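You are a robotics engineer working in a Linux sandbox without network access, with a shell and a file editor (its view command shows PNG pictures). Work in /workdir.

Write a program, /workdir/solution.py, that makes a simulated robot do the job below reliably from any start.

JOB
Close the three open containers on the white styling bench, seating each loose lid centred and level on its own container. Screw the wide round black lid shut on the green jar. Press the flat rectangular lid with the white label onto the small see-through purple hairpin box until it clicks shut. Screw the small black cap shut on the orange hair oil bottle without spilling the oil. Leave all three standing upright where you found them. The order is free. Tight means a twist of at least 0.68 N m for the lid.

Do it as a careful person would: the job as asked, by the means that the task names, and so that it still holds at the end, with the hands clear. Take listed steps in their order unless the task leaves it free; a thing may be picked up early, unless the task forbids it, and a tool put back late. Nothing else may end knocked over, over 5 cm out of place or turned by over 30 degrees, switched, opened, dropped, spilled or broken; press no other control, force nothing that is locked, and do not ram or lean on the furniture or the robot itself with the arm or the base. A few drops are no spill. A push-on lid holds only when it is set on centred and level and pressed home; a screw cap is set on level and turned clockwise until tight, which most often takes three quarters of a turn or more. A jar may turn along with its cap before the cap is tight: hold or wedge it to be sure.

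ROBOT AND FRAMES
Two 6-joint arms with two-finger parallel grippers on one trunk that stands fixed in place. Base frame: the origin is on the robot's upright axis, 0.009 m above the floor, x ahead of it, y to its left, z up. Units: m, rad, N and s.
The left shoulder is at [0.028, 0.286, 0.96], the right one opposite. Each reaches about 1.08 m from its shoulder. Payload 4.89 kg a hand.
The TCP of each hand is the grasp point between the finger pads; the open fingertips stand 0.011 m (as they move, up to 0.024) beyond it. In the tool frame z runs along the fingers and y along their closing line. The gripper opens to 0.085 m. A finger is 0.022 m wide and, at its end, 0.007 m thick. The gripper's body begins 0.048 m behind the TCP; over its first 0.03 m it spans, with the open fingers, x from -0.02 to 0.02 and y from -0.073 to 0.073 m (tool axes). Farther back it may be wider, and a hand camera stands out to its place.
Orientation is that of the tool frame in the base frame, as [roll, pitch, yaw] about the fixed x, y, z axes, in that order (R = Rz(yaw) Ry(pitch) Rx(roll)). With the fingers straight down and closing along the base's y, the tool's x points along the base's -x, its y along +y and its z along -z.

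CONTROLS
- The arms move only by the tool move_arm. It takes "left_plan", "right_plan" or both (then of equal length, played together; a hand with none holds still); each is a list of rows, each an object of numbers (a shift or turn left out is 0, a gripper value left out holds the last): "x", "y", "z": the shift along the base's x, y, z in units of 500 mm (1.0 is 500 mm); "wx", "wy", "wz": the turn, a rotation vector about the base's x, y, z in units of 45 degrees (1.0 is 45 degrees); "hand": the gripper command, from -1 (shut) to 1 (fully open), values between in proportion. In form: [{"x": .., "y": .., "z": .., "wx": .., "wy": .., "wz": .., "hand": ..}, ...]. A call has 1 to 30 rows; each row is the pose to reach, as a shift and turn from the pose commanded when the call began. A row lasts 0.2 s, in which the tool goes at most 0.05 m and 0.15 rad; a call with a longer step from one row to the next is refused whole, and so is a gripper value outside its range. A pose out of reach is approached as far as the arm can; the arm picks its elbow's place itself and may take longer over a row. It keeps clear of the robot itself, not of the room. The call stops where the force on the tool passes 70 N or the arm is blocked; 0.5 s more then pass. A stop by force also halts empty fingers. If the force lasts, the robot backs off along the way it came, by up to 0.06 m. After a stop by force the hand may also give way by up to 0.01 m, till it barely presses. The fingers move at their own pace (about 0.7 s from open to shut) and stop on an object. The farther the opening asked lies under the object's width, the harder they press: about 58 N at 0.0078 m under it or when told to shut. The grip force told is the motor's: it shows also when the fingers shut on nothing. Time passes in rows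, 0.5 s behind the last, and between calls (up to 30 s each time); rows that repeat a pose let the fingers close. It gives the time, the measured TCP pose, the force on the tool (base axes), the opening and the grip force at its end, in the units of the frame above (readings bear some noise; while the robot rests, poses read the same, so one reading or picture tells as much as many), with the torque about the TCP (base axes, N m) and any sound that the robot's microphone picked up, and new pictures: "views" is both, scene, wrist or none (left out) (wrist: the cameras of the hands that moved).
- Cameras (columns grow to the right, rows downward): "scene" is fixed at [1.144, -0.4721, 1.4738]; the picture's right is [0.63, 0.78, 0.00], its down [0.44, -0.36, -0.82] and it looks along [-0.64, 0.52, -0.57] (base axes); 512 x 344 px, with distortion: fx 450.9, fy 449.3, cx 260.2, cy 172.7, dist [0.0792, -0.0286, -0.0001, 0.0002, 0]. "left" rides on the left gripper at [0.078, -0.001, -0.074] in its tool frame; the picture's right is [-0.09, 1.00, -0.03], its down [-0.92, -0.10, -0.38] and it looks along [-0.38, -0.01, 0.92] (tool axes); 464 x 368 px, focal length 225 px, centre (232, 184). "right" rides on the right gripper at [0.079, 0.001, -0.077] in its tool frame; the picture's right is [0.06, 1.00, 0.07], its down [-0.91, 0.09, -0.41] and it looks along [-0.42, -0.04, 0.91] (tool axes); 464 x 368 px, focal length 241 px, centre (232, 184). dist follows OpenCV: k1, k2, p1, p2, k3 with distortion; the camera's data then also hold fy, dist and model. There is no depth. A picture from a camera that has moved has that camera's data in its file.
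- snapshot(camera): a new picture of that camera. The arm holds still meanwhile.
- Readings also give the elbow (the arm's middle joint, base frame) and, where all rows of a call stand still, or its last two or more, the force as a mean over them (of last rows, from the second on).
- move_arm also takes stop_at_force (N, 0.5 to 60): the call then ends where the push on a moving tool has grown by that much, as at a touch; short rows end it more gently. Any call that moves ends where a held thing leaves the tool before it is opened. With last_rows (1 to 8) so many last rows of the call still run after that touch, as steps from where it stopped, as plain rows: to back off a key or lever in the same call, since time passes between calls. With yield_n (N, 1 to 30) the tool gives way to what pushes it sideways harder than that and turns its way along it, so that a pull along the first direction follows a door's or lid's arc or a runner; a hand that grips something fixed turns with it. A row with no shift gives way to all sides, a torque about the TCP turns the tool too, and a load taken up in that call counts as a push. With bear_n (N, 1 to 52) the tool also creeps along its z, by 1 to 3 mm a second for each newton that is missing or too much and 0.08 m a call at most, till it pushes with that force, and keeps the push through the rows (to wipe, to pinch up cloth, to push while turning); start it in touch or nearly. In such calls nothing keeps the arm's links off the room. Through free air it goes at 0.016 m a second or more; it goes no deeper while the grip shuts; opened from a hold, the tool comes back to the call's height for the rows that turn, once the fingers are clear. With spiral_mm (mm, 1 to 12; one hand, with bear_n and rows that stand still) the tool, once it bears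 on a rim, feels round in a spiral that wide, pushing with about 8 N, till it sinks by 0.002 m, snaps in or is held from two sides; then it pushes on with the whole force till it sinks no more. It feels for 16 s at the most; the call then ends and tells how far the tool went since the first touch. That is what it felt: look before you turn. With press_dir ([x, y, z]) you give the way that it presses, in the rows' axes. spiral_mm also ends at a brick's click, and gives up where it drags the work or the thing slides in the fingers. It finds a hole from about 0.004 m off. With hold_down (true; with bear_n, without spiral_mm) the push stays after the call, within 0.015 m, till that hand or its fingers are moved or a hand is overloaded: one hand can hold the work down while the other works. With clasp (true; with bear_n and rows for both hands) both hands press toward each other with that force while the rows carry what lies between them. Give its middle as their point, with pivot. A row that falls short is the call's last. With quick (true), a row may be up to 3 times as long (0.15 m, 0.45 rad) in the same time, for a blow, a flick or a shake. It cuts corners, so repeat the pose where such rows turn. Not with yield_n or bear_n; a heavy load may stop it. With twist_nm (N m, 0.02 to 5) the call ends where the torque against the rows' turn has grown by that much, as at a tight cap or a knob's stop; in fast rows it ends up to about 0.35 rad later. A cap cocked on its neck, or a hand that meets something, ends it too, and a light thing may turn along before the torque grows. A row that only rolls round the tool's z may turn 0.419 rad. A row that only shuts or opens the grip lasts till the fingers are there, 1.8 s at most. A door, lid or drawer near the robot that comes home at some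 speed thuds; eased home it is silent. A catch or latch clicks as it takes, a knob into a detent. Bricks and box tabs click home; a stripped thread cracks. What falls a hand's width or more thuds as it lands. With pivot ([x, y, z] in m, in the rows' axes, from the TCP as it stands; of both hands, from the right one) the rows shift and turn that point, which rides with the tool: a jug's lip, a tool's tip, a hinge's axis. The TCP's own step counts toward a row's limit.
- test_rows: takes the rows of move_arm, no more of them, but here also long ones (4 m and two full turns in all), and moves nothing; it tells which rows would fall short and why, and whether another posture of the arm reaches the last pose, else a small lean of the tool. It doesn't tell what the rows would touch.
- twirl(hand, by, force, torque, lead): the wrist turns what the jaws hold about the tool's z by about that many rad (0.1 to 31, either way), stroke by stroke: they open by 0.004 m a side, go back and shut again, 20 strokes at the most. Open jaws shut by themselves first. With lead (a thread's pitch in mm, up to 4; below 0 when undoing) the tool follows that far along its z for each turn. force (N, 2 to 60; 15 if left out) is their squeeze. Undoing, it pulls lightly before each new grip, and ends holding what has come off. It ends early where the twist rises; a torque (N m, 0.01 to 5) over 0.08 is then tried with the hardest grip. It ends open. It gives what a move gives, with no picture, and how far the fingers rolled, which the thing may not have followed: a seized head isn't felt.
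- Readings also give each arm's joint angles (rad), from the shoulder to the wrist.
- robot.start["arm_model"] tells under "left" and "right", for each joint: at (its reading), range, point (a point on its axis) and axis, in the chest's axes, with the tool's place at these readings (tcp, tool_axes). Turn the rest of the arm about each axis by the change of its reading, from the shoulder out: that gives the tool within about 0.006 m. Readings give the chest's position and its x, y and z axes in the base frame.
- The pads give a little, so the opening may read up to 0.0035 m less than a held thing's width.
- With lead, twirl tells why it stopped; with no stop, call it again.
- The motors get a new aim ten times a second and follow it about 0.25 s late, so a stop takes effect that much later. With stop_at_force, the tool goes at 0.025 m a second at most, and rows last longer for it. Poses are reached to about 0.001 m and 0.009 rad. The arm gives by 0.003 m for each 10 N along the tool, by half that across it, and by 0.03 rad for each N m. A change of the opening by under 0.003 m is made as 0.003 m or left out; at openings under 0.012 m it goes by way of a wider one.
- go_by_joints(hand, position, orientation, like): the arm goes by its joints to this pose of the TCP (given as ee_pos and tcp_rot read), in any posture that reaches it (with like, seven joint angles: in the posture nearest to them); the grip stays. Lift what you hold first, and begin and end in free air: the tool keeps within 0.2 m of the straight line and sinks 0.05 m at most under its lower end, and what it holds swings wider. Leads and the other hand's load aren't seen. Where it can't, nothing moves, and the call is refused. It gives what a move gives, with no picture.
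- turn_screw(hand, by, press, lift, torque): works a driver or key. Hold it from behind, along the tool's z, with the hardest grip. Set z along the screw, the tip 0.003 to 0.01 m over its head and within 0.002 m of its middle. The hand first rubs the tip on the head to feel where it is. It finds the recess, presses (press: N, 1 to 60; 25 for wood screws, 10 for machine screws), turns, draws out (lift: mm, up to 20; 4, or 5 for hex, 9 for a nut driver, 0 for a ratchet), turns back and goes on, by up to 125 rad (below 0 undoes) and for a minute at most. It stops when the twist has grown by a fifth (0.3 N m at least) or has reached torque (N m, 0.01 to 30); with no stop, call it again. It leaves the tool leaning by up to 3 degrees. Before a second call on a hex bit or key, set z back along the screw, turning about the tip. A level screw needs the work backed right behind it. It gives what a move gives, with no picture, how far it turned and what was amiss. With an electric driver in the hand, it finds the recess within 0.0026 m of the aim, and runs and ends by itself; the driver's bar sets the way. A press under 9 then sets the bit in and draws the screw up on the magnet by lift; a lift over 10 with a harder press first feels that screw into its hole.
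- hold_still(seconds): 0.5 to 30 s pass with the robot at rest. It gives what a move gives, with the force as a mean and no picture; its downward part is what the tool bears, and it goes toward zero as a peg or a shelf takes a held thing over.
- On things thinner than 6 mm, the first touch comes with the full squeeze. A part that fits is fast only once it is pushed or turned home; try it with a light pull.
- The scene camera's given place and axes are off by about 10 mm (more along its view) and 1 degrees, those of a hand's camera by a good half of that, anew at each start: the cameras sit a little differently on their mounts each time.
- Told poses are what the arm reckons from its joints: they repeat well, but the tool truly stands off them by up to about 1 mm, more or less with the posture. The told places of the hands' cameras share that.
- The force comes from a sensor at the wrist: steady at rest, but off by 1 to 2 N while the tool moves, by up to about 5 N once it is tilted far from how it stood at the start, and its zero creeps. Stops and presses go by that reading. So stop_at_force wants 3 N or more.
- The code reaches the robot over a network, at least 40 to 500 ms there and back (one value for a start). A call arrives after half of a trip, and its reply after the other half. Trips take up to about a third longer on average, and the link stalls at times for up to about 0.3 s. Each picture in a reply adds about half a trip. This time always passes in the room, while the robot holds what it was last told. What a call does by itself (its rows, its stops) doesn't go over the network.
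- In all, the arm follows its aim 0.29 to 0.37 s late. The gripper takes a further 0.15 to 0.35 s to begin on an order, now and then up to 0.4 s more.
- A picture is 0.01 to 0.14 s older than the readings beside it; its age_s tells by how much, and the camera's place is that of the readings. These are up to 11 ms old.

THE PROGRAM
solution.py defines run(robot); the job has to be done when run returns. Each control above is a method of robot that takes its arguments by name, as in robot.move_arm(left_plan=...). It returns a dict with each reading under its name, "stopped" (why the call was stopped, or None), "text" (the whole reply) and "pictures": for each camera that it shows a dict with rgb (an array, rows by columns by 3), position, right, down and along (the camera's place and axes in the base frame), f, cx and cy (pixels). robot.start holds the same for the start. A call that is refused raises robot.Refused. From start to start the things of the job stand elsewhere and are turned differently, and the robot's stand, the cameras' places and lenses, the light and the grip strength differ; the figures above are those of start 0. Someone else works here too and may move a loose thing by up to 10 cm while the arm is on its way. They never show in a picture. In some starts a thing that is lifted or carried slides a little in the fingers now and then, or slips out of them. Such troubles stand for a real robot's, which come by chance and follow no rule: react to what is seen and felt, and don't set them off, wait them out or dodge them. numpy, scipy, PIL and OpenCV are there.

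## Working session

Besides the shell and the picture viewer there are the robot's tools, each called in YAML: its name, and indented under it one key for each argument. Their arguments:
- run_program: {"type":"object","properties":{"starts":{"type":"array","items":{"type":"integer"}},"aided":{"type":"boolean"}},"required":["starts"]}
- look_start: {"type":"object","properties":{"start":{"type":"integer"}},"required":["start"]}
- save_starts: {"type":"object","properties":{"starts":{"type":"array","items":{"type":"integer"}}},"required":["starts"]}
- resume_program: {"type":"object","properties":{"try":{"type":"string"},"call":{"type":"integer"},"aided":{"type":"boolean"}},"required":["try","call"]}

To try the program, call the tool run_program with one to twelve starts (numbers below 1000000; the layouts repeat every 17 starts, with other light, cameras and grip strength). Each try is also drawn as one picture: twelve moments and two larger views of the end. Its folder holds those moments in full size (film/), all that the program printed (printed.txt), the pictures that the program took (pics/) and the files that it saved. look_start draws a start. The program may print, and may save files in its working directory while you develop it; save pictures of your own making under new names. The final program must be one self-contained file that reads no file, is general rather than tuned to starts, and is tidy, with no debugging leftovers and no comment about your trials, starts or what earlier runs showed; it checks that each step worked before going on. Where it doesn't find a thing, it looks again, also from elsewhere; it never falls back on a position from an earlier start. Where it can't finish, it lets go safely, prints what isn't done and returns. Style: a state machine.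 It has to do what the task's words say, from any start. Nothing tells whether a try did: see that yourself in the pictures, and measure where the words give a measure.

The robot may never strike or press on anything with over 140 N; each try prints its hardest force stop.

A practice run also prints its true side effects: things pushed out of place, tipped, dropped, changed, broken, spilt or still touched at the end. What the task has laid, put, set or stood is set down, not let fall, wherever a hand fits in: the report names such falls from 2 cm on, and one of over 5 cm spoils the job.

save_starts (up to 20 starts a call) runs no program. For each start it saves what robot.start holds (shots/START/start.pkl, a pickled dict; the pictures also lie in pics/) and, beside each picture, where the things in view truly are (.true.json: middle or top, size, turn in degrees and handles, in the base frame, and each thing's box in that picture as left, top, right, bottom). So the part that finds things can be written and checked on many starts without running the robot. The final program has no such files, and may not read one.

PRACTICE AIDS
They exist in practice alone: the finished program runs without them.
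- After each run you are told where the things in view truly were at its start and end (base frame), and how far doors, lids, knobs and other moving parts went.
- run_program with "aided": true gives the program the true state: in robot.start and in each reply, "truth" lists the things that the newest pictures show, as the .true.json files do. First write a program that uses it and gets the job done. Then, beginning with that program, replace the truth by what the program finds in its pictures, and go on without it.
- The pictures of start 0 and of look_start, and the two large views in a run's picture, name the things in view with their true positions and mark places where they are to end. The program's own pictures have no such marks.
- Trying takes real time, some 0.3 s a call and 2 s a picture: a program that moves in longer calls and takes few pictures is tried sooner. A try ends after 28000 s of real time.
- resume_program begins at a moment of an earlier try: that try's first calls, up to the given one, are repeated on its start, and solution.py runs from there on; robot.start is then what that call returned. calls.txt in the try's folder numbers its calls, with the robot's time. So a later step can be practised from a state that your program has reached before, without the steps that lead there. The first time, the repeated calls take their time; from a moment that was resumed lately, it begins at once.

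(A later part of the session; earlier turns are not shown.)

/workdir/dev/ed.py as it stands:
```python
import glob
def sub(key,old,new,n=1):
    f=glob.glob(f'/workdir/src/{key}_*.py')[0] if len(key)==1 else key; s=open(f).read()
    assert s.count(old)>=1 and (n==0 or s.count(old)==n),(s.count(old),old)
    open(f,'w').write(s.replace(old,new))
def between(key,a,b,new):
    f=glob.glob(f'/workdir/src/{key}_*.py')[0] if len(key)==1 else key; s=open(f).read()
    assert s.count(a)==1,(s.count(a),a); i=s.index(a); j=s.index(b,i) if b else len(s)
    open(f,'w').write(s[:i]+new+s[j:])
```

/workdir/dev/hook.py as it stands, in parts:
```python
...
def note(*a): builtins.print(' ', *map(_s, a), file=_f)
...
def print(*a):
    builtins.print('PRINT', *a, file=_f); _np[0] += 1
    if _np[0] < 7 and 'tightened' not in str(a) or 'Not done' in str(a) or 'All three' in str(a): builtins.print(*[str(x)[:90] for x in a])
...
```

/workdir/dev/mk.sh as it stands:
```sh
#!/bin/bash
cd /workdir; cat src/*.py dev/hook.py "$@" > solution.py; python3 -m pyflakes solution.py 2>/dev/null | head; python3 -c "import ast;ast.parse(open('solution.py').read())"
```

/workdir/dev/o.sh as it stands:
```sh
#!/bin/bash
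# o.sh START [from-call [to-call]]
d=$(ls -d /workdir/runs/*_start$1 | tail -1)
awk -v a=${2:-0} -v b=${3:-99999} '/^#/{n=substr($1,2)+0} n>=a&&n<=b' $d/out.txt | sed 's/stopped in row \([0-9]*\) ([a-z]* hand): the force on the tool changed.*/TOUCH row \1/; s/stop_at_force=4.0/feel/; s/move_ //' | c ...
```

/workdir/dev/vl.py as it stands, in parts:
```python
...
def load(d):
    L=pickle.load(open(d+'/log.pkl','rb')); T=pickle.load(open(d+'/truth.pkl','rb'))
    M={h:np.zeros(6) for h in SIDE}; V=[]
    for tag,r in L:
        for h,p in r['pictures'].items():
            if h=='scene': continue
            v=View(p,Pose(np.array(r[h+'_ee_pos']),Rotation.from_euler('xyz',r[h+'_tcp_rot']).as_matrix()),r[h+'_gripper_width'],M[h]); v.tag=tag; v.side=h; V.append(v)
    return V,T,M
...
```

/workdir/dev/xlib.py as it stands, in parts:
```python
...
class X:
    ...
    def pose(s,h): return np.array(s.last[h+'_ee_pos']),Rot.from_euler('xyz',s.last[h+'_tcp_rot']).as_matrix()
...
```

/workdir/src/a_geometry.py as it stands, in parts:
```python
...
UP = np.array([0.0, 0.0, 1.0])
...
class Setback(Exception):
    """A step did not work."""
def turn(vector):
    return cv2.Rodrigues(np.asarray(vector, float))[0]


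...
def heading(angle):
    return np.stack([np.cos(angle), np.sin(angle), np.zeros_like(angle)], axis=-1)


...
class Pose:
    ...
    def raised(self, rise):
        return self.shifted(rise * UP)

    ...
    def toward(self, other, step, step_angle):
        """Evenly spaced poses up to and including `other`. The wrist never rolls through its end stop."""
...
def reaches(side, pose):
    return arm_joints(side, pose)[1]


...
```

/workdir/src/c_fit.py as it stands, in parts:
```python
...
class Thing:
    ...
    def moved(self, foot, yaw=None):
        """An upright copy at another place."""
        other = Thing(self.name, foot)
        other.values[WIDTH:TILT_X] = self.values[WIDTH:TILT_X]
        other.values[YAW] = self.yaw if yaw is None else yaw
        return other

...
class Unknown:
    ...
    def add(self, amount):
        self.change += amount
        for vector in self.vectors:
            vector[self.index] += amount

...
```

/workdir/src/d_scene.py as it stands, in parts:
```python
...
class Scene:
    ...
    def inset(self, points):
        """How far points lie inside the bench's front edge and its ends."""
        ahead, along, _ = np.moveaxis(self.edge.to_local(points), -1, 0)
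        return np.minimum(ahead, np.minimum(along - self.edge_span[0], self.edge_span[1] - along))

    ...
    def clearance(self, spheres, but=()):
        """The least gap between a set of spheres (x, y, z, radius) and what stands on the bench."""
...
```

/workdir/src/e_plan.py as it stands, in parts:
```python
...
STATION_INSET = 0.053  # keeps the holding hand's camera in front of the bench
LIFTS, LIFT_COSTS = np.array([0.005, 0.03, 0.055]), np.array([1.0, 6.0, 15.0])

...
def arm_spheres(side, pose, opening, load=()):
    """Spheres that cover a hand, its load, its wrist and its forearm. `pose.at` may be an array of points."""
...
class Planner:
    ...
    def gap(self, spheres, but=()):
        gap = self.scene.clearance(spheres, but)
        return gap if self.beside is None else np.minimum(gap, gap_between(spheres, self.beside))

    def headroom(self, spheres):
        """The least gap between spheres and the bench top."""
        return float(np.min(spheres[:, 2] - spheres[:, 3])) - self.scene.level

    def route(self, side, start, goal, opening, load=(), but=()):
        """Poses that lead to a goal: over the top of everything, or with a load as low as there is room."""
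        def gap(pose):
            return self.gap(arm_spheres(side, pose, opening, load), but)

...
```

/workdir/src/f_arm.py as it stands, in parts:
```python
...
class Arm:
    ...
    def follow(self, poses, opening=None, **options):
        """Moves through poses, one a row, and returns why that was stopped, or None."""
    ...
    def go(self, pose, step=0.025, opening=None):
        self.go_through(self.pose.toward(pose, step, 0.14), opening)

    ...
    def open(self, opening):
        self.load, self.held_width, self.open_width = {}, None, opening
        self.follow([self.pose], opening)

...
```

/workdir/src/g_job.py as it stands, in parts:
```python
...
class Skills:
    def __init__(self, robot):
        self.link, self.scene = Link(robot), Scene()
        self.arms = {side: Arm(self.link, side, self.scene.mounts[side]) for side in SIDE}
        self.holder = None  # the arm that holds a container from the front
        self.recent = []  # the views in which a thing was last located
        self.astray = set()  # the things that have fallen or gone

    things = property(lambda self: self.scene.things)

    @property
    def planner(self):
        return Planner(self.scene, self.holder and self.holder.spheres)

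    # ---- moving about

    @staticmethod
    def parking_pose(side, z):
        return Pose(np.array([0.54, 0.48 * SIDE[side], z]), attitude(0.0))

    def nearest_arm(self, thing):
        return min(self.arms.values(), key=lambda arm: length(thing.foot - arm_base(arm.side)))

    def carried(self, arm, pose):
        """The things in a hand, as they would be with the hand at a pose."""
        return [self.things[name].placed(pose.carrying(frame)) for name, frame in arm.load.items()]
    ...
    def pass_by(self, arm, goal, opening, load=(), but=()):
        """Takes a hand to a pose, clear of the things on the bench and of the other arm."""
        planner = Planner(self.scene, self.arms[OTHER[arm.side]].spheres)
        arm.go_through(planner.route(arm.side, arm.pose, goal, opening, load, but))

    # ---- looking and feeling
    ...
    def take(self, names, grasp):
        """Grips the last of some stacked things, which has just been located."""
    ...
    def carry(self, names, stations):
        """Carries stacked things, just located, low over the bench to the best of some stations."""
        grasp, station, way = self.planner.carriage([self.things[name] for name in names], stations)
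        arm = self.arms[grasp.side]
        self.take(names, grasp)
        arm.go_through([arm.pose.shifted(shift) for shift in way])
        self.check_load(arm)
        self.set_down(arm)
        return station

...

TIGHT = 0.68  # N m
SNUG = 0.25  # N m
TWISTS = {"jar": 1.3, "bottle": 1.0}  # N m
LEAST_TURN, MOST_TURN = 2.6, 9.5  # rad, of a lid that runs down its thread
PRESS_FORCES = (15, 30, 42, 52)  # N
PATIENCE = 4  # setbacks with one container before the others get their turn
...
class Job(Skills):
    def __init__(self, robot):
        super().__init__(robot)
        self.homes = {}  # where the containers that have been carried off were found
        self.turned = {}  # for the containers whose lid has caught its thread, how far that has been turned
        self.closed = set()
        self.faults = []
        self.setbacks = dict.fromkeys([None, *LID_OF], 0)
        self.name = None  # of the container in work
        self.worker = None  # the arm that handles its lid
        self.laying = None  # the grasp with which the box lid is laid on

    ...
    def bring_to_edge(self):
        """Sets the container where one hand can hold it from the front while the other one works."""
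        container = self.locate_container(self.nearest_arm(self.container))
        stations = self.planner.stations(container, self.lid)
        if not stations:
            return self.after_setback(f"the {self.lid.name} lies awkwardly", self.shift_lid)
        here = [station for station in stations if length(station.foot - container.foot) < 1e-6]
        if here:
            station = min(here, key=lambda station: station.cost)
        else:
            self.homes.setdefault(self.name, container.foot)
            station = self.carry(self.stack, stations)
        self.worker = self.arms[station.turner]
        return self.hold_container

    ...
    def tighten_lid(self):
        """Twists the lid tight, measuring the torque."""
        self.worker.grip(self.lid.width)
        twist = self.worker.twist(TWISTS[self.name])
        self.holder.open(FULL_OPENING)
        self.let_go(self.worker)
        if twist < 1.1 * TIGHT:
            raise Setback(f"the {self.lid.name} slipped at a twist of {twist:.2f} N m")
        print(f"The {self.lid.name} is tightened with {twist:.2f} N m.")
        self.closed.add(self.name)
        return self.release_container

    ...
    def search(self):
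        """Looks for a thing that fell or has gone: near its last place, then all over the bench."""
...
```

```bash
cd /workdir && for f in runs/*/out.txt; do awk -v f=$f '/look/{last=$0} /^  load/{n=split($0,a," "); k=(a[3]=="lid")?4:3; if (a[k+1]-a[k]>0.2 || a[k]<0.4) print f, $0, substr(last,1,110)} /held thing left/&&!/PRINT/{print f, substr($0,1,90)}' $f; done; grep -c "^  load" runs/*/out.txt | awk -F: '{s+=$2} END{print s}'
```

```text
runs/009_start10/out.txt    !! ['heard: thud', 'stopped in row 1 (right hand): the held thing left the tool; the co
runs/015_start10/out.txt   load box lid 0.05 0.82 (-0.2 -0.3 3.0) 0.37 #70 look r TRUE box lid[782 -311 861-869 y-118 t1]
runs/017_start0/out.txt   load box lid 0.01 0.87 (-0.4 0.0 3.9) 0.72 #68 look r TRUE box lid[685 -251 930-938 y-82 t0]
runs/017_start0/out.txt   load jar 0.25 0.87 (-2.2 0.4 6.6) 0.92 #98 look l TRUE jar[699 -87 866-924 y33 t0]
runs/017_start0/out.txt   load cap 0.25 0.42 (-0.4 0.1 -0.4) 0.64 #216 look l TRUE cap[685 113 1030-1052 y-86 t0]
runs/017_start1/out.txt #69 move_ r n16  t=140 p(889.1 -484.1 880.5) yaw96 l0.1 F(0.2 -0.1 0.0) Tz0.01 w46.4 g0 st
runs/017_start12/out.txt   load box lid 0.61 0.88 (0.1 0.6 -0.8) 1.16 #68 look r TRUE box lid[758 -255 760-767 y10 t0]
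runs/017_start12/out.txt   load bottle 0.71 0.93 (0.4 0.5 0.5) 0.62 #178 look l TRUE bottle[725 199 709-822 y-129 t0]
runs/017_start3/out.txt   load cap 0.55 0.77 (1.2 0.1 -0.7) 3.41 #235 look r TRUE bottle[908 -93 794-921 y2 t0] cap[908 -93 904-924 y-38 t0]
runs/017_start4/out.txt #70 move_ r n17  t=138 p(841.8 -227.1 1003.9) yaw-10 l0.4 F(-0.3 0.0 0.5) Tz-0.01 w44.0 g0
runs/017_start6/out.txt   load cap 0.36 0.79 (2.1 0.2 -2.2) 3.36 #233 look r TRUE bottle[889 -53 796-924 y-80 t0] cap[889 -53 908-928 y-63 t0]
runs/017_start7/out.txt #68 move_ r n8  t=151 p(733.0 -362.5 817.9) yaw-55 l0.2 F(0.0 0.7 -0.3) Tz0.00 w39.6 g0 st
runs/017_start8/out.txt   load jar lid 0.19 0.89 (0.1 -0.1 -2.9) 0.64 #134 look l TRUE jar lid[746 -26 911-928 y-76 t1]
runs/017_start8/out.txt   load bottle 0.01 0.83 (-3.4 9.5 3.3) 4.64 #178 look l TRUE bottle[732 206 831-966 y144 t5]
runs/018_start1/out.txt   load jar 0.17 0.90 (0.3 0.0 3.0) 0.19 #99 look r TRUE jar[714 -152 802-854 y43 t0]
runs/018_start11/out.txt   load cap 0.40 0.87 (4.4 -0.3 -3.1) 3.84 #232 look l TRUE bottle[904 50 792-918 y-106 t0] cap[904 49 901-921 y1 t0]
runs/018_start14/out.txt   load jar 0.22 0.89 (-1.4 0.4 7.3) 0.36 #98 look r TRUE jar[752 -159 907-968 y-8 t0]
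runs/018_start14/out.txt   load cap 0.36 0.50 (0.0 -0.3 -0.6) 0.85 #213 look l TRUE cap[763 78 1076-1099 y-132 t0]
runs/018_start14/out.txt   load cap 0.09 0.62 (6.4 -0.5 -0.5) 3.44 #240 look l TRUE bottle[855 82 908-1053 y71 t1] cap[856 82 1034-1057 y-50 t1]
runs/018_start4/out.txt   load box lid 0.33 0.37 (0.3 -0.0 0.3) 0.52 #69 look r TRUE box lid[850 -232 981-989 y162 t0]
runs/018_start4/out.txt #168 move_ l n9 stop_at_force=8 t=379 p(816.9 274.4 1003.5) yaw25 l0.4 F(-2.0 1.0 6.5) Tz0
runs/018_start7/out.txt   load jar 0.20 0.93 (-0.6 -0.0 5.2) 0.28 #98 look r TRUE jar[737 -156 775-826 y-72 t0]
runs/018_start7/out.txt   load jar lid 0.03 0.86 (0.1 -0.0 -6.6) 0.40 #129 look r TRUE jar lid[738 -156 857-872 y-106 t1]
runs/018_start7/out.txt   load cap 0.00 0.62 (-0.2 0.1 -2.0) 0.13 #197 look r TRUE bottle[720 77 775-899 y79 t0] cap[720 76 925-945 y-81 t0]
runs/019_start16/out.txt   load jar 0.57 0.81 (0.6 0.1 0.3) 1.10 #67 look r TRUE jar[738 -35 882-940 y-117 t0]
runs/020_start13/out.txt   load jar 0.29 0.80 (0.7 0.2 0.4) 1.08 #98 look l TRUE jar[772 123 882-941 y108 t0]
runs/020_start13/out.txt   load bottle 0.45 0.92 (1.1 0.6 5.6) 0.85 #183 look l TRUE bottle[769 163 876-1018 y-102 t0]
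runs/020_start13/out.txt   load cap 0.08 0.66 (-0.3 0.4 -3.6) 0.22 #214 look l TRUE cap[769 163 1045-1067 y-74 t0]
runs/020_start13/out.txt   load cap 0.02 0.68 (6.3 0.1 0.5) 3.69 #244 look l TRUE bottle[913 244 876-1018 y-113 t2] cap[914 246 999-1022 y5 t2]
runs/020_start15/out.txt   load box lid 0.31 0.38 (-0.4 -0.2 0.3) 0.53 #72 look r TRUE box lid[827 -388 850-858 y-108 t0]
runs/020_start4/out.txt #67 move_ r n17  t=132 p(850.6 -232.4 1005.0) yaw-17 l0.2 F(-0.1 0.1 -0.7) Tz0.00 w44.0 g0
runs/020_start4/out.txt   load box lid 0.38 0.39 (0.9 0.1 -0.4) 0.60 #99 look r TRUE box lid[850 -232 982-991 y162 t1]
runs/020_start4/out.txt   load jar 0.37 0.81 (-0.4 0.1 6.9) 0.48 #131 look l TRUE jar[750 196 915-975 y180 t0]
runs/020_start4/out.txt   load jar lid 0.08 0.84 (-0.2 0.2 8.8) 3.77 #201 look l TRUE jar[876 -11 915-975 y162 t0] jar lid[876 -11 962-979 y14 t0]
runs/020_start4/out.txt   load cap 0.06 0.57 (-2.6 1.0 12.4) 2.26 #285 look r TRUE bottle[753 -57 913-1063 y-110 t5] cap[756 -61 1040-1066 y34 t5]
141
```

```bash
cd /workdir && python3 - <<'E'
import sys; sys.path.insert(0,'dev')
from ed import *
sub('e','np.array([0.005, 0.03, 0.055])','np.array([0.012, 0.032, 0.055])')
sub('e','''    @staticmethod
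    def climb(''','''    def low_route(self, side, start, goal, opening, load, but):
        """Like `route`, but a load stays close over the bench, where it cannot fall far, as long as there is room."""
        def is_free(pose):
            spheres = arm_spheres(side, pose, opening, load)
            return reaches(side, pose) and self.gap(spheres, but) > 0.018 and self.headroom(spheres) > 0.005

        lifted = start.raised(LIFTS[0])
        for share in np.linspace(0.9, 0, 10):
            near = Pose(lifted.at + share * (goal.at - start.at) * [1, 1, 0], goal.axes)
            leg = lifted.toward(near, 0.03, 0.14)
            if all(map(is_free, leg)):
                with suppress(Setback):
                    return [lifted] + leg + self.route(side, near, goal, opening, load, but)
        return self.route(side, start, goal, opening, load, but)

    @staticmethod
    def climb(''')
sub('g','''        arm.go_through(planner.route(arm.side, arm.pose, goal, opening, load, but))
''','''        route = planner.low_route if load else planner.route
        arm.go_through(route(arm.side, arm.pose, goal, opening, load, but))
''')
sub('g','''TIGHT = 0.68  # N m
SNUG = 0.25  # N m
TWISTS = {"jar": 1.3, "bottle": 1.0}  # N m
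''','''SNUG = 0.25  # N m
TWISTS = {"jar": 1.3, "bottle": 1.0}  # N m, aimed at
LEAST_TWISTS = {"jar": 0.75, "bottle": 0.55}  # N m; the jar's lid counts as tight from 0.68 on
''')
sub('g','twist < 1.1 * TIGHT','twist < LEAST_TWISTS[self.name]')
E
cat > /tmp/f1.py <<'E'
def DEV_INIT(p):
    job = p.job; st = {'drop': 1, 'rot': set()}
    sd = job.set_down
    def set_down(arm):
        if job.name in job.closed and job.name not in st['rot']:
            st['rot'].add(job.name); note('INJECT rotate')
            arm.go(Pose(arm.pose.at, turn(-0.7 * UP) @ arm.pose.axes))
        sd(arm)
    job.set_down = set_down
    for arm in job.arms.values():
        def patch(arm=arm, gt=arm.go_through):
            def go_through(poses, opening=None):
                if st['drop'] and 'box lid' in arm.load and len(poses) > 4:
                    st['drop'] -= 1
                    k = next(i for i, q in enumerate(poses) if q.at[2] > job.scene.level + 0.072)
                    note('INJECT drop at', k, 'of', len(poses), [(q.at[2] - job.scene.level) * 1e3 for q in poses])
                    gt(poses[:k + 1]); arm.follow([arm.pose], 0.07); arm.follow([arm.pose], 0.04)
                    raise Setback('injected drop')
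                gt(poses, opening)
            arm.go_through = go_through
        patch()
E
dev/mk.sh /tmp/f1.py
```

```text
(no output)
```

run_program:
  starts: [26,3]
  aided: true

```text
start 26: the program ran to its end; ended at 702 s after 303 calls; force stops 0; side effects: none; picture: runs/021_start26/film.png
truly, at the start (base frame, m): hair clay jar middle [0.861, -0.145, 0.921], turned 162.0 degrees; hairpin box middle [0.667, -0.325, 0.914], turned -43.0 degrees; hair oil bottle middle [0.878, 0.306, 0.963], turned -19.0 degrees; lid middle [0.688, 0.194, 0.903], turned -96.0 degrees; lid middle [0.759, -0.04, 0.9], turned -99.0 degrees
truly, at the end (base frame, m): hair clay jar middle [0.861, -0.144, 0.921], turned 121.0 degrees; hairpin box middle [0.667, -0.323, 0.914], turned -42.0 degrees; hair oil bottle middle [0.878, 0.306, 0.963], turned -60.0 degrees; hairpin box lid middle [0.667, -0.323, 0.941], turned 138.0 degrees; hairpin middle [0.655, -0.326, 0.899], turned -49.0 degrees; lid middle [0.878, 0.306, 1.026], turned -48.0 degrees
truly, parts that move: purple clip jaw turns from 0 (shut) to 32 (open) degrees: -0 at the start, -0 to -0 on the way, -0 at the end; teal clip jaw turns from 0 (shut) to 32 (open) degrees: -0 at the start, -0 to -0 on the way, -0 at the end; teal straightener arm turns from -6 (shut) to 0 (open) degrees: -6 at the start, -6 to -6 on the way, -6 at the end; curling tong lever turns from 0 (shut) to 22 (open) degrees: -0 at the start, -0 to -0 on the way, -0 at the end; teal straightener switch turns from -10 (shut) to 10 (open) degrees: -10 at the start, -10 to -10 on the way, -10 at the end; curling tong switch turns from -10 (shut) to 10 (open) degrees: -10 at the start, -10 to -10 on the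 way, -10 at the end; brush drawer slides from 0 (shut) to 405 (open) mm: 0 at the start, 0 to 0 on the way, 0 at the end; orange clip jaw turns from 0 (shut) to 32 (open) degrees: -0 at the start, -0 to -0 on the way, -0 at the end
Setback: injected drop
All three are closed and in their places.

start 3: the program ran to its end; ended at 633 s after 276 calls; force stops 0; side effects: none; picture: runs/021_start3/film.png
truly, at the start (base frame, m): hair clay jar middle [0.872, -0.263, 0.816], turned -86.0 degrees; hairpin box middle [0.892, -0.437, 0.81], turned 106.0 degrees; hair oil bottle middle [0.907, -0.093, 0.853], turned 2.0 degrees; lid middle [0.774, 0.037, 0.8], turned -128.0 degrees; hairpin box lid middle [0.753, -0.299, 0.793], turned -125.0 degrees; brush pot middle [0.875, 0.085, 0.861], turned -167.0 degrees
truly, at the end (base frame, m): hair clay jar middle [0.872, -0.264, 0.816], turned -128.0 degrees; hairpin box middle [0.892, -0.437, 0.81], turned 106.0 degrees; hair oil bottle middle [0.908, -0.096, 0.853], turned -39.0 degrees; hairpin box lid middle [0.892, -0.437, 0.833], turned -74.0 degrees
truly, parts that move: teal straightener switch turns from -10 (shut) to 10 (open) degrees: -10 at the start, -10 to -10 on the way, -10 at the end; teal straightener arm turns from -6 (shut) to 0 (open) degrees: -6 at the start, -6 to -6 on the way, -6 at the end; curling tong switch turns from -10 (shut) to 10 (open) degrees: -10 at the start, -10 to -10 on the way, -10 at the end; curling tong lever turns from 0 (shut) to 22 (open) degrees: -0 at the start, -0 to -0 on the way, -0 at the end; brush drawer slides from 0 (shut) to 365 (open) mm: 0 at the start, 0 to 0 on the way, 0 at the end; purple clip jaw turns from 0 (shut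) to 32 (open) degrees: -0 at the start, -0 to -0 on the way, -0 at the end; orange clip jaw turns from 0 (shut) to 32 (open) degrees: -0 at the start, -0 to -0 on the way, -0 at the end; teal clip jaw turns from 0 (shut) to 32 (open) degrees: -0 at the start, -0 to -0 on the way, -0 at the end
Setback: injected drop
All three are closed and in their places.
```

```bash
cd /workdir && for s in 26 3; do dev/o.sh $s 60 135 | grep -E "STATE|PRINT|TRUE|INJECT|found|lay depth|lid on|confirm" | cut -c1-260 | sed '/bring_to_edge/q'; done
```

```text
  confirm box lid 0.63 (0.4 0.3 0.0)
#69 look r TRUE box lid[700 -222 892-900 y-109 t0]
  STATE lay_box_lid box
  INJECT drop at 17 of 22 (34.2 34.2 34.2 34.2 34.2 34.2 34.2 34.2 34.2 34.2 34.2 34.2 34.2 34.2 34.2 34.2 54.6 75.0 78.2 81.5 84.7 88.0)
PRINT Setback: injected drop
  STATE recover box
  STATE release_container box
  STATE choose box
  STATE search box
#77 look r TRUE box lid[694 -234 892-900 y136 t0]
  found box lid (694.0 -234.9 894.0) 136.18 0.00
  STATE choose box
  STATE fetch_box_lid box
  confirm box lid 0.84 (0.3 0.0 0.0)
  STATE lay_box_lid box
#102 look r TRUE box lid[667 -325 957-965 y137 t0]
  confirm box 0.64 (0.1 0.2 0.0)
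  lay depth (-0.1 0.9 4.2)
  STATE press_box_lid box
#108 look r TRUE box[667 -323 892-936 y-42 t0] box lid[667 -323 938-946 y138 t0]
  confirm box lid 0.74 (0.0 0.2 0.0)
  lid on box (-0.1 1.1 4.2) 0.25
  STATE choose box
  STATE bring_to_edge jar
  confirm box lid 0.77 (-0.0 0.3 0.0)
#66 look r TRUE box lid[753 -299 790-797 y-126 t0]
  STATE lay_box_lid box
  INJECT drop at 9 of 14 (34.9 34.9 34.9 34.9 34.9 34.9 34.9 34.9 54.9 75.0 77.5 80.1 82.6 85.1)
PRINT Setback: injected drop
  STATE recover box
  STATE release_container box
  STATE choose box
  STATE search box
#74 look r TRUE box lid[808 -354 790-797 y-73 t0]
  found box lid (808.1 -353.4 791.4) -73.33 0.00
  STATE choose box
  STATE fetch_box_lid box
  confirm box lid 0.86 (0.2 -0.4 0.0)
  STATE lay_box_lid box
#98 look r TRUE box lid[892 -436 851-859 y-74 t0]
  confirm box 0.77 (0.1 -0.5 0.0)
  lay depth (0.3 0.3 3.4)
  STATE press_box_lid box
#104 look r TRUE box[892 -438 790-829 y106 t0] box lid[892 -436 831-838 y-74 t0]
  confirm box lid 0.81 (-0.1 0.0 0.0)
  lid on box (0.2 0.3 3.4) 0.32
  STATE choose box
  STATE bring_to_edge jar
```

```bash
cd /workdir && cat > dev/moved.py <<'E'
import glob,re,sys,numpy as np
for f in sorted(glob.glob('runs/%s*/out.txt'%(sys.argv[1] if len(sys.argv)>1 else ''))):
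    T={}; gripped=set(); 
    for l in open(f):
        m=re.search(r'p\((\S+) (\S+) (\S+)\).* g(\d+)',l)
        if m and int(m[4])>8:
            p=np.array([float(m[i]) for i in (1,2,3)])
            for n,t in T.items():
                if np.linalg.norm(p[:2]-t[:2])<30: gripped.add(n)
        for n,x,y,a,b in re.findall(r'(jar lid|box lid|jar|box|bottle|cap|pot)\[(\S+) (\S+) (\d+)-(\d+)',l):
            t=np.array([x,y,a],float)
            if n in T and np.linalg.norm(t-T[n])>8 and n not in gripped: print(f,l.split()[0],n,T[n],t)
            T[n]=t
E
python3 dev/moved.py; ls runs | wc -l
```

```text
runs/018_start4/out.txt #155 cap [826. 282. 915.] [856. 324. 915.]
67
```

```bash
cd /workdir && awk '/^#/{n=substr($1,2)+0} n>=138&&n<=158' runs/018_start4/out.txt | cut -c1-200; for d in runs/*; do n=$(wc -l < $d/calls.txt); echo -n "$(basename $d):$n "; done
```

```text
#138 twirl l n0 by=-9.5 force=30 torque=2.6 lead=-4.0 t=305 p(760.3 207.8 986.4) yaw-135 l2.9 F(-2.0 0.6 -0.6) Tz-0.01 w20.4 g2 fingers rolled: 0.0 strokes: 0 stopped: the grip shut on nothing
#139 move_ l n1  t=306 p(760.4 207.8 986.2) yaw-135 l3.0 F(-1.7 0.2 -0.6) Tz-0.01 w0.0 g24
PRINT Setback: the left fingers shut to 0.0000 m instead of 0.0773 m
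  STATE recover jar
#140 move_ l n1  t=308 p(760.4 207.8 986.2) yaw-135 l3.0 F(-1.8 0.0 -0.7) Tz-0.01 w85.1 g0
#141 move_ l n4  t=309 p(760.3 207.8 1031.2) yaw-135 l3.0 F(-1.2 0.4 -1.0) Tz-0.02 w85.1 g0
  STATE release_container jar
#142 move_ r n1  t=311 p(732.3 210.2 936.6) yaw-1 l90.3 F(6.4 2.1 6.3) Tz-0.30 w85.1 g0
#143 move_ r n14  t=315 p(631.9 212.3 935.9) yaw-1 l90.3 F(6.3 1.3 6.3) Tz-0.20 w85.1 g0
  STATE choose jar
  STATE shift_lid jar
#144 move_ l n1  t=316 p(760.3 207.8 1031.1) yaw-135 l3.0 F(-1.3 0.5 -0.8) Tz-0.02 w85.1 g0
#145 move_ r n30  t=323 p(547.5 -421.9 1180.9) yaw0 l7.7 F(0.6 0.7 1.2) Tz-0.01 w85.1 g0
#146 move_ r n3  t=324 p(540.0 -479.8 1185.3) yaw0 l0.3 F(0.2 0.8 -0.1) Tz0.01 w85.1 g0
#147 move_ l n24  t=330 p(751.6 207.5 1020.6) yaw-30 l0.2 F(-1.2 0.8 0.4) Tz0.01 w85.1 g0
#148 move_ l n2  t=331 p(751.3 208.6 1020.8) yaw-30 l0.1 F(-1.3 0.8 0.4) Tz0.02 w85.1 g0
#149 move_ l n2  t=332 p(751.1 207.6 1020.7) yaw-30 l0.3 F(-1.0 1.0 0.1) Tz-0.01 w85.1 g0
#150 move_ l n19 stop_at_force=4.0 t=336 p(751.5 207.4 975.4) yaw-30 l0.3 F(-1.5 0.0 0.5) Tz0.00 w85.1 g0
#151 move_ l n1  t=338 p(751.5 207.4 975.2) yaw-30 l0.3 F(-1.5 0.4 0.2) Tz0.01 w0.0 g26
PRINT Setback: the left fingers shut to 0.0000 m instead of 0.0773 m
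  STATE recover jar
#152 move_ l n1  t=340 p(751.5 207.4 975.3) yaw-30 l0.3 F(-1.1 0.1 0.5) Tz0.01 w85.1 g0
#153 move_ l n5  t=342 p(751.1 207.4 1020.8) yaw-30 l0.3 F(-1.4 0.1 0.2) Tz0.00 w85.1 g0
  STATE release_container jar
  STATE choose jar
  STATE search jar
#154 move_ l n12  t=346 p(750.9 207.5 1129.6) yaw-77 l0.2 F(-0.7 0.5 0.3) Tz-0.01 w85.1 g0
#155 look l TRUE jar[817 275 915-975 y133 t0] jar lid[817 275 962-979 y-15 t0] cap[856 324 915-937 y-54 t0]
#156 move_ l n25  t=351 p(751.8 208.0 1130.1) yaw103 l0.4 F(-1.6 0.0 0.6) Tz0.01 w85.1 g0
#157 look l
#158 move_ l n3  t=353 p(722.3 217.3 1129.1) yaw103 l11.7 F(-0.3 0.3 0.5) Tz0.00 w85.1 g0
002_start3: 003_start0:17 004_start0:75 005_start0:53 006_start0:14 008_start0:84 009_start10:132 009_start2:132 009_start8:132 010_start17:67 011_start0:36 011_start1:36 011_start11:36 011_start14:36 011_start3:32 011_start5:36 011_start7:36 011_start9:36 012_start19:36 012_start21:32 012_start23:36 012_start25:32 012_start27:36 012_start29:36 012_start30:28 012_start32:32 012_start33:32 013_start35:24 013_start36:24 013_start37:24 013_start38:24 013_start39:24 013_start43:24 013_start45:24 013_start47:24 013_start50:24 014_start10:82 015_start10:103 016_start10:240 017_start0:248 017_start1:69 017_start11:205 017_start12:245 017_start2:231 017_start3:239 017_start4:70 017_start5:243 017_start6:237 017_start7:68 017_start8:243 017_start9:114 018_start1:258 018_start11:241 018_start14:253 018_start4:372 018_start7:212 018_start9:254 019_start14:134 019_start16:136 019_start4:151 019_start9:140 020_start13:253 020_start15:259 020_start4:298 020_start9:257 021_start26:303 021_start3:276 bash: runs/002_start3/calls.txt: No such file or directory
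```

```bash
cd /workdir && python3 - <<'E'
import sys; sys.path.insert(0,'dev')
from ed import *
sub('g','''        self.homes = {}  # where the containers that have been carried off were found
''','')
sub('g','''        self.astray = set()  # the things that have fallen or gone
''','''        self.astray = set()  # the things that have fallen or gone
        self.homes = {}  # where the containers that have been handled stood before
''')
sub('g','''        self.take(names, grasp)
        arm.go_through(''','''        self.take(names, grasp)
        self.homes.setdefault(names[0], self.things[names[0]].foot)
        arm.go_through(''')
sub('g','''            self.homes.setdefault(self.name, container.foot)
            station = self.carry''','''            station = self.carry''')
sub('g','''        if here:
            station = min(here, key=lambda station: station.cost)
        else:
            station = self.carry(self.stack, stations)
''','''        station = min(here, key=lambda station: station.cost) if here else self.carry(self.stack, stations)
''')
E
cat > /tmp/f2.py <<'E'
def DEV_INIT(p):
    job = p.job; rng = np.random.default_rng(int(abs(p.start['left_ee_pos'][0]) * 1e5)); done = set()
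    loc = job.locate
    def locate(name, arm):
        t = loc(name, arm)
        if name not in done and job.name not in job.turned and not (job.holder and name == job.name):
            done.add(name)
            for _ in range(50):
                d = heading(rng.uniform(0, 6.3)) * rng.uniform(0.015, 0.1)
                m = t.moved(t.foot + d, t.yaw + rng.uniform(-.5, .5))
                if job.scene.clearance(m.spheres(), [name]) > 0.025 and job.scene.inset(m.foot) > 0.05: break
            else: return t
            note('INJECT shift', name, d * 1e3); job.things[name] = t = m
        return t
    job.locate = locate
E
dev/mk.sh /tmp/f2.py
```

```text
(no output)
```

run_program:
  starts: [20,22,24]
  aided: true

```text
start 20: the program ran to its end; ended at 951 s after 373 calls; force stops 0; side effects: none; picture: runs/022_start20/film.png
truly, at the start (base frame, m): hair clay jar middle [0.872, -0.263, 0.816], turned -86.0 degrees; hairpin box middle [0.892, -0.437, 0.81], turned 106.0 degrees; hair oil bottle middle [0.907, -0.093, 0.853], turned 2.0 degrees; hairpin box lid middle [0.753, -0.299, 0.793], turned -125.0 degrees; lid middle [0.774, 0.037, 0.8], turned -128.0 degrees; brush pot middle [0.875, 0.085, 0.861], turned -167.0 degrees; lid middle [0.804, -0.166, 0.797], turned -38.0 degrees
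truly, at the end (base frame, m): hair clay jar middle [0.872, -0.264, 0.816], turned -97.0 degrees; hairpin box middle [0.892, -0.438, 0.81], turned 106.0 degrees; hair oil bottle middle [0.908, -0.094, 0.853], turned -16.0 degrees; hairpin box lid middle [0.892, -0.438, 0.833], turned -74.0 degrees
truly, parts that move: teal straightener switch turns from -10 (shut) to 10 (open) degrees: -10 at the start, -10 to -10 on the way, -10 at the end; teal straightener arm turns from -6 (shut) to 0 (open) degrees: -6 at the start, -6 to -6 on the way, -6 at the end; curling tong switch turns from -10 (shut) to 10 (open) degrees: -10 at the start, -10 to -10 on the way, -10 at the end; curling tong lever turns from 0 (shut) to 22 (open) degrees: -0 at the start, -0 to -0 on the way, -0 at the end; brush drawer slides from 0 (shut) to 365 (open) mm: 0 at the start, 0 to 0 on the way, 0 at the end; purple clip jaw turns from 0 (shut) to 32 (open) degrees: -0 at the start, -0 to -0 on the way, -0 at the end; orange clip jaw turns from 0 (shut) to 32 (open) degrees: -0 at the start, -0 to -0 on the way, -0 at the end; teal clip jaw turns from 0 (shut) to 32 (open) degrees: -0 at the start, -0 to -0 on the way, -0 at the end
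Setback: the box lid is not where it should be
Setback: the jar is not where it should be
Setback: the jar lid is not where it should be
Setback: the bottle is not where it should be
Setback: the cap is not where it should be
All three are closed and in their places.

start 22: the program ran to its end; ended at 943 s after 363 calls; force stops 0; side effects: none; picture: runs/022_start22/film.png
truly, at the start (base frame, m): hair clay jar middle [0.863, -0.138, 0.716], turned 94.0 degrees; hairpin box middle [0.846, -0.332, 0.71], turned 139.0 degrees; hair oil bottle middle [0.833, 0.007, 0.748], turned 1.0 degrees; hairpin box lid middle [0.751, -0.21, 0.696], turned -58.0 degrees; brush pot middle [0.856, 0.16, 0.751], turned 112.0 degrees; lid middle [0.75, 0.124, 0.702], turned -69.0 degrees; hairpin middle [0.84, -0.34, 0.697], turned 142.0 degrees; hairpin middle [0.846, -0.332, 0.697], turned 138.0 degrees; lid middle [0.77, -0.08, 0.699], turned -57.0 degrees; teal straightener arm middle [0.97, 0.499, 0.735], turned to -6.0 degrees (shut -6.0, open 0.0)
truly, at the end (base frame, m): hair clay jar middle [0.864, -0.138, 0.716], turned 89.0 degrees; hairpin box middle [0.846, -0.331, 0.71], turned 139.0 degrees; hair oil bottle middle [0.834, 0.009, 0.748], turned -16.0 degrees; hairpin box lid middle [0.846, -0.331, 0.731], turned -41.0 degrees
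truly, parts that move: teal straightener arm turns from -6 (shut) to 0 (open) degrees: -6 at the start, -6 to -6 on the way, -6 at the end; teal straightener switch turns from -10 (shut) to 10 (open) degrees: -10 at the start, -10 to -10 on the way, -10 at the end; curling tong switch turns from -10 (shut) to 10 (open) degrees: -10 at the start, -10 to -10 on the way, -10 at the end; curling tong lever turns from 0 (shut) to 22 (open) degrees: -0 at the start, -0 to -0 on the way, -0 at the end; brush drawer slides from 0 (shut) to 354 (open) mm: 0 at the start, 0 to 0 on the way, 0 at the end; red dryer heat switch turns from -10 (shut) to 10 (open) degrees: -10 at the start, -10 to -10 on the way, -10 at the end; red dryer power switch turns from -10 (shut) to 10 (open) degrees: -10 at the start, -10 to -10 on the way, -10 at the end; teal clip jaw turns from 0 (shut) to 32 (open) degrees: -0 at the start, -0 to -0 on the way, -0 at the end
Setback: the box lid is not where it should be
Setback: the jar is not where it should be
Setback: the jar lid is not where it should be
Setback: the bottle is not where it should be
Setback: the cap is not where it should be
All three are closed and in their places.

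start 24: the program ran to its end; ended at 899 s after 362 calls; force stops 0; side effects: none; picture: runs/022_start24/film.png
truly, at the start (base frame, m): hair clay jar middle [0.861, -0.101, 0.767], turned -72.0 degrees; hairpin box middle [0.721, -0.388, 0.761], turned -50.0 degrees; hair oil bottle middle [0.72, 0.076, 0.801], turned 80.0 degrees; hairpin middle [0.712, -0.395, 0.747], turned -55.0 degrees; hairpin middle [0.721, -0.388, 0.747], turned -51.0 degrees; hairpin middle [0.729, -0.381, 0.747], turned -47.0 degrees; lid middle [0.833, 0.05, 0.751], turned -84.0 degrees; lid middle [0.766, -0.033, 0.749], turned -107.0 degrees; hairpin box lid middle [0.784, -0.262, 0.745], turned -74.0 degrees
truly, at the end (base frame, m): hair clay jar middle [0.861, -0.101, 0.767], turned -84.0 degrees; hairpin box middle [0.72, -0.387, 0.761], turned -51.0 degrees; hair oil bottle middle [0.72, 0.077, 0.801], turned 65.0 degrees; hairpin box lid middle [0.72, -0.387, 0.783], turned -50.0 degrees; brush pot middle [0.75, -0.627, 0.809], turned 116.0 degrees
truly, parts that move: teal straightener switch turns from -10 (shut) to 10 (open) degrees: -10 at the start, -10 to -10 on the way, -10 at the end; teal straightener arm turns from -6 (shut) to 0 (open) degrees: -6 at the start, -6 to -6 on the way, -6 at the end; curling tong switch turns from -10 (shut) to 10 (open) degrees: -10 at the start, -10 to -10 on the way, -10 at the end; curling tong lever turns from 0 (shut) to 22 (open) degrees: -0 at the start, -0 to -0 on the way, -0 at the end; brush drawer slides from 0 (shut) to 368 (open) mm: 0 at the start, 0 to 0 on the way, 0 at the end; purple clip jaw turns from 0 (shut) to 32 (open) degrees: -0 at the start, -0 to -0 on the way, -0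 at the end; teal clip jaw turns from 0 (shut) to 32 (open) degrees: -0 at the start, -0 to -0 on the way, -0 at the end; orange clip jaw turns from 0 (shut) to 32 (open) degrees: -0 at the start, -0 to -0 on the way, -0 at the end
Setback: the box lid is not where it should be
Setback: the jar is not where it should be
Setback: the jar lid is not where it should be
Setback: the bottle is not where it should be
Setback: the cap is not where it should be
All three are closed and in their places.
```

```bash
cd /workdir && cat > dev/inj.py <<'E'
def inject_error(p, errors):
    """errors: name -> (dx, dy, tiltx, tilty, yaw) added once to the believed load frame after check_load"""
    job = p.job; cl = job.check_load
    def check_load(arm):
        v = cl(arm); n = list(arm.load)[-1]
        if len(arm.load) == 1 and n in errors:
            e = errors.pop(n); f = arm.load[n]; note('INJECT error', n, e)
            arm.load[n] = Pose(f.at + [e[0] * 1e-3, e[1] * 1e-3, 0], turn(np.radians(e[2:])) @ f.axes)
        return v
    job.check_load = check_load
def inject_drop(p, drops):
    """drops: name -> number of poses before the end of its first long carrying move"""
    job = p.job
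    for arm in job.arms.values():
        def patch(arm=arm, gt=arm.go_through):
            def go_through(poses, opening=None):
                n = '+'.join(arm.load)
                if n in drops and len(poses) > 4:
                    k = max(1, len(poses) - drops.pop(n)); w = arm.opening
                    note('INJECT drop', n, k, 'of', len(poses), (poses[k - 1].at[2] - job.scene.level) * 1e3)
                    gt(poses[:k]); arm.follow([arm.pose], w + 0.012); arm.held_width = 0.0
                    raise Setback('injected drop of ' + n)
                gt(poses, opening)
            arm.go_through = go_through
        patch()
def which(p):
    t = p.start['truth']; t = t if isinstance(t, list) else t['things']
    return round([x for x in t if x['name'] == 'hair clay jar'][0]['centre'][1] * 1e3)
E
cat > /tmp/f3.py <<'E'
def DEV_INIT(p):
    if which(p) == -263: inject_error(p, {'box lid': (0, 0, 5, 0, 0), 'jar lid': (0, 0, 0, 5, 0), 'cap': (0, 0, 0, 8, 0)})
    else: inject_error(p, {'box lid': (2, 2, 0, 0, 4), 'jar lid': (4, 2, 0, 0, 0), 'cap': (3, 2, 0, 0, 0)})
E
dev/mk.sh dev/inj.py /tmp/f3.py
```

```text
(no output)
```

run_program:
  starts: [20,22]
  aided: true

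```text
start 20: the program ran to its end; ended at 1055 s after 387 calls; force stops 0; side effects: none; picture: runs/023_start20/film.png
truly, at the start (base frame, m): hair clay jar middle [0.872, -0.263, 0.816], turned -86.0 degrees; hairpin box middle [0.892, -0.437, 0.81], turned 106.0 degrees; hair oil bottle middle [0.907, -0.093, 0.853], turned 2.0 degrees; hairpin box lid middle [0.753, -0.299, 0.793], turned -125.0 degrees; lid middle [0.774, 0.037, 0.8], turned -128.0 degrees; brush pot middle [0.875, 0.085, 0.861], turned -167.0 degrees; lid middle [0.804, -0.166, 0.797], turned -38.0 degrees
truly, at the end (base frame, m): hair clay jar middle [0.872, -0.265, 0.816], turned -90.0 degrees; hairpin box middle [0.888, -0.434, 0.81], turned 106.0 degrees; hair oil bottle middle [0.907, -0.093, 0.853], turned -6.0 degrees; hairpin box lid middle [0.888, -0.434, 0.833], turned -74.0 degrees
truly, parts that move: teal straightener switch turns from -10 (shut) to 10 (open) degrees: -10 at the start, -10 to -10 on the way, -10 at the end; teal straightener arm turns from -6 (shut) to 0 (open) degrees: -6 at the start, -6 to -6 on the way, -6 at the end; curling tong switch turns from -10 (shut) to 10 (open) degrees: -10 at the start, -10 to -10 on the way, -10 at the end; curling tong lever turns from 0 (shut) to 22 (open) degrees: -0 at the start, -0 to -0 on the way, -0 at the end; brush drawer slides from 0 (shut) to 365 (open) mm: 0 at the start, 0 to 0 on the way, 0 at the end; purple clip jaw turns from 0 (shut) to 32 (open) degrees: -0 at the start, -0 to -0 on the way, -0 at the end; orange clip jaw turns from 0 (shut) to 32 (open) degrees: -0 at the start, -0 to -0 on the way, -0 at the end; teal clip jaw turns from 0 (shut) to 32 (open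) degrees: -0 at the start, -0 to -0 on the way, -0 at the end
Setback: the box lid is not where it should be
Setback: the jar lid did not run down its thread
Setback: the bottle is not near the place where it was
All three are closed and in their places.

start 22: the program ran to its end; ended at 782 s after 302 calls; force stops 0; side effects: none; picture: runs/023_start22/film.png
truly, at the start (base frame, m): hair clay jar middle [0.863, -0.138, 0.716], turned 94.0 degrees; hairpin box middle [0.846, -0.332, 0.71], turned 139.0 degrees; hair oil bottle middle [0.833, 0.007, 0.748], turned 1.0 degrees; hairpin box lid middle [0.751, -0.21, 0.696], turned -58.0 degrees; brush pot middle [0.856, 0.16, 0.751], turned 112.0 degrees; lid middle [0.75, 0.124, 0.702], turned -69.0 degrees; hairpin middle [0.84, -0.34, 0.697], turned 142.0 degrees; hairpin middle [0.846, -0.332, 0.697], turned 138.0 degrees; lid middle [0.77, -0.08, 0.699], turned -57.0 degrees; teal straightener arm middle [0.97, 0.499, 0.735], turned to -6.0 degrees (shut -6.0, open 0.0)
truly, at the end (base frame, m): hair clay jar middle [0.864, -0.139, 0.716], turned 88.0 degrees; hairpin box middle [0.845, -0.331, 0.71], turned 139.0 degrees; hair oil bottle middle [0.833, 0.008, 0.748], turned -15.0 degrees; hairpin box lid middle [0.845, -0.331, 0.731], turned -41.0 degrees
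truly, parts that move: teal straightener arm turns from -6 (shut) to 0 (open) degrees: -6 at the start, -6 to -6 on the way, -6 at the end; teal straightener switch turns from -10 (shut) to 10 (open) degrees: -10 at the start, -10 to -10 on the way, -10 at the end; curling tong switch turns from -10 (shut) to 10 (open) degrees: -10 at the start, -10 to -10 on the way, -10 at the end; curling tong lever turns from 0 (shut) to 22 (open) degrees: -0 at the start, -0 to -0 on the way, -0 at the end; brush drawer slides from 0 (shut) to 354 (open) mm: 0 at the start, 0 to 0 on the way, 0 at the end; red dryer heat switch turns from -10 (shut) to 10 (open) degrees: -10 at the start, -10 to -10 on the way, -10 at the end; red dryer power switch turns from -10 (shut) to 10 (open) degrees: -10 at the start, -10 to -10 on the way, -10 at the end; teal clip jaw turns from 0 (shut) to 32 (open) degrees: -0 at the start, -0 to -0 on the way, -0 at the end
Setback: the box lid does not lie centred on the box
All three are closed and in their places.
```

```bash
cd /workdir && for s in 20 22; do echo == $s; dev/o.sh $s | grep -E "PRINT|INJECT|twirl|depth|lid on|found" | cut -c1-250; done; dev/o.sh 20 | grep -B14 -A22 "bottle is not near" | cut -c1-200
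```

```text
== 20
  INJECT error box lid (0.0 0.0 5.0 0.0 0.0)
  lay depth (0.5 0.3 5.1)
PRINT Setback: the box lid is not where it should be
  found box lid (893.8 -438.9 830.6) -73.31 0.00
  lay depth (-0.6 0.2 2.2)
  lid on box (-1.3 0.6 2.2) 0.21
  press depth (0.5 0.0 0.8)
  INJECT error jar lid (0.0 0.0 0.0 5.0 0.0)
  seat depth (0.3 -0.6 -4.9)
#174 twirl r n0 by=9.5 force=10 torque=0.25 lead=4.0 t=418 p(735.5 -243.8 859.2) yaw20 l5.2 F(0.8 0.8 -0.1) Tz-0.03 w85.2 g0 fingers rolled: 9.495 strokes: 5
PRINT Setback: the jar lid did not run down its thread
#175 twirl r n0 by=-9.5 force=10 torque=2.6 lead=-4.0 t=443 p(732.2 -243.9 870.4) yaw151 l5.4 F(0.4 -0.4 -0.6) Tz-0.02 w70.1 g56 fingers rolled: -5.411 strokes: 3 stopped: it has come off its thread and is still held
  seat depth (-0.1 0.4 -7.4)
#220 twirl r n0 by=9.5 force=10 torque=0.25 lead=4.0 t=590 p(738.7 -244.7 850.5) yaw-40 l0.9 F(0.3 0.2 0.2) Tz-0.03 w85.2 g0 fingers rolled: 4.625 strokes: 4 stopped: the twist at the wrist rose to the torque asked for
PRINT The jar lid is tightened with 1.25 N m.
PRINT Setback: the bottle is not near the place where it was
  found bottle (749.6 -93.8 851.8) 0.00 0.00
  INJECT error cap (0.0 0.0 0.0 8.0 0.0)
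  seat depth (0.0 -0.5 -9.7)
#350 twirl r n0 by=9.5 force=10 torque=0.25 lead=4.0 t=965 p(747.3 -98.8 931.4) yaw-2 l8.2 F(0.6 0.7 0.0) Tz-0.02 w45.1 g0 fingers rolled: 6.929 strokes: 7 stopped: the twist at the wrist rose to the torque asked for
PRINT The cap is tightened with 1.01 N m.
PRINT All three are closed and in their places.
== 22
  INJECT error box lid (2.0 2.0 0.0 0.0 4.0)
  lay depth (-0.2 -0.0 3.4)
  lid on box (0.3 -3.1 3.4) 3.84
PRINT Setback: the box lid does not lie centred on the box
  found box lid (846.0 -334.2 730.2) -36.85 0.00
  lay depth (-0.3 0.4 2.8)
  lid on box (-0.5 0.8 2.8) 0.17
  press depth (0.5 -0.2 2.2)
  INJECT error jar lid (4.0 2.0 0.0 0.0 0.0)
  seat depth (-0.0 -0.5 1.1)
  spiral depth (-2.9 -2.6 -6.0)
#169 twirl r n0 by=9.5 force=10 torque=0.25 lead=4.0 t=414 p(747.1 -167.6 748.3) yaw34 l0.9 F(0.2 0.9 1.1) Tz-0.01 w84.4 g0 fingers rolled: 4.311 strokes: 4 stopped: the twist at the wrist rose to the torque asked for
PRINT The jar lid is tightened with 1.47 N m.
  INJECT error cap (3.0 2.0 0.0 0.0 0.0)
  seat depth (0.0 0.6 -0.4)
  spiral depth (-1.8 5.0 -11.9)
#263 twirl l n0 by=9.5 force=10 torque=0.25 lead=4.0 t=674 p(741.3 -8.1 816.5) yaw-76 l0.9 F(0.1 -0.2 0.0) Tz0.02 w43.7 g0 fingers rolled: 4.695 strokes: 4 stopped: the twist at the wrist rose to the torque asked for
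PRINT The cap is tightened with 0.99 N m.
PRINT All three are closed and in their places.
  STATE fetch_lid bottle
#290 r n16  t=759 p(749.6 -95.0 1004.5) yaw77 l0.3 F(-0.2 0.2 0.0) Tz0.00 w37.7 g0
#291 r n1  t=761 p(749.6 -95.2 1004.6) yaw77 l0.3 F(-0.4 0.3 -0.1) Tz-0.01 w85.2 g0
#292 look r TRUE bottle[750 -95 790-916 y2 t0]
#293 r n24  t=767 p(750.7 -94.8 1004.3) yaw-103 l0.3 F(-0.8 0.2 0.4) Tz-0.01 w85.2 g0
#294 look r
#295 r n4  t=770 p(733.6 -101.5 1004.8) yaw-103 l11.5 F(0.6 0.7 -0.6) Tz-0.03 w85.2 g0
#296 look r
#297 r n25  t=776 p(715.5 -111.2 1004.1) yaw78 l22.9 F(0.6 0.4 -0.7) Tz-0.04 w85.2 g0
#298 look r
#299 r n7  t=779 p(693.7 -120.6 1004.8) yaw51 l34.4 F(1.4 0.0 -0.2) Tz0.01 w85.2 g0
#300 look r
#301 r n22  t=785 p(715.9 -110.6 1004.8) yaw-103 l22.7 F(0.7 0.0 -0.8) Tz-0.01 w85.2 g0
#302 look r
PRINT Setback: the bottle is not near the place where it was
  STATE recover bottle
  STATE release_container bottle
#303 l n1  t=788 p(750.6 -94.4 833.1) yaw-5 l90.1 F(0.0 1.6 -0.6) Tz-0.22 w85.2 g0
#304 r n17  t=792 p(539.8 -480.3 1059.9) yaw-0 l0.1 F(0.1 0.7 0.2) Tz-0.01 w85.2 g0
#305 l n14  t=796 p(650.4 -86.8 832.9) yaw-5 l90.1 F(0.6 1.3 -0.6) Tz-0.18 w85.2 g0
  STATE choose bottle
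  STATE search bottle
#306 l n28  t=802 p(540.1 480.3 1059.8) yaw-0 l0.0 F(0.4 -0.9 -0.7) Tz-0.01 w85.2 g0
#307 r n16  t=807 p(749.8 -94.6 1003.3) yaw77 l0.1 F(-0.4 -0.5 -0.1) Tz0.00 w85.2 g0
#308 look r TRUE bottle[750 -94 790-916 y2 t0]
#309 r n25  t=813 p(750.1 -94.8 1004.5) yaw-103 l0.2 F(0.0 0.4 1.1) Tz-0.01 w85.2 g0
#310 look r
#311 r n9  t=816 p(750.2 -94.6 1004.6) yaw-52 l0.2 F(-0.1 -0.1 -0.2) Tz-0.01 w85.2 g0
#312 look r
#313 r n20  t=822 p(715.6 -110.0 1004.7) yaw77 l23.1 F(1.1 0.8 0.0) Tz-0.04 w85.2 g0
#314 look r
  found bottle (749.6 -93.8 851.8) 0.00 0.00
  STATE choose bottle
  STATE bring_to_edge bottle
#315 r n4  t=824 p(749.8 -93.9 1004.6) yaw77 l0.3 F(-0.4 0.3 0.1) Tz0.00 w85.2 g0
#316 look r
#317 r n24  t=830 p(749.6 -94.0 1004.7) yaw-103 l0.2 F(-0.5 1.1 -0.2) Tz-0.02 w85.2 g0
```

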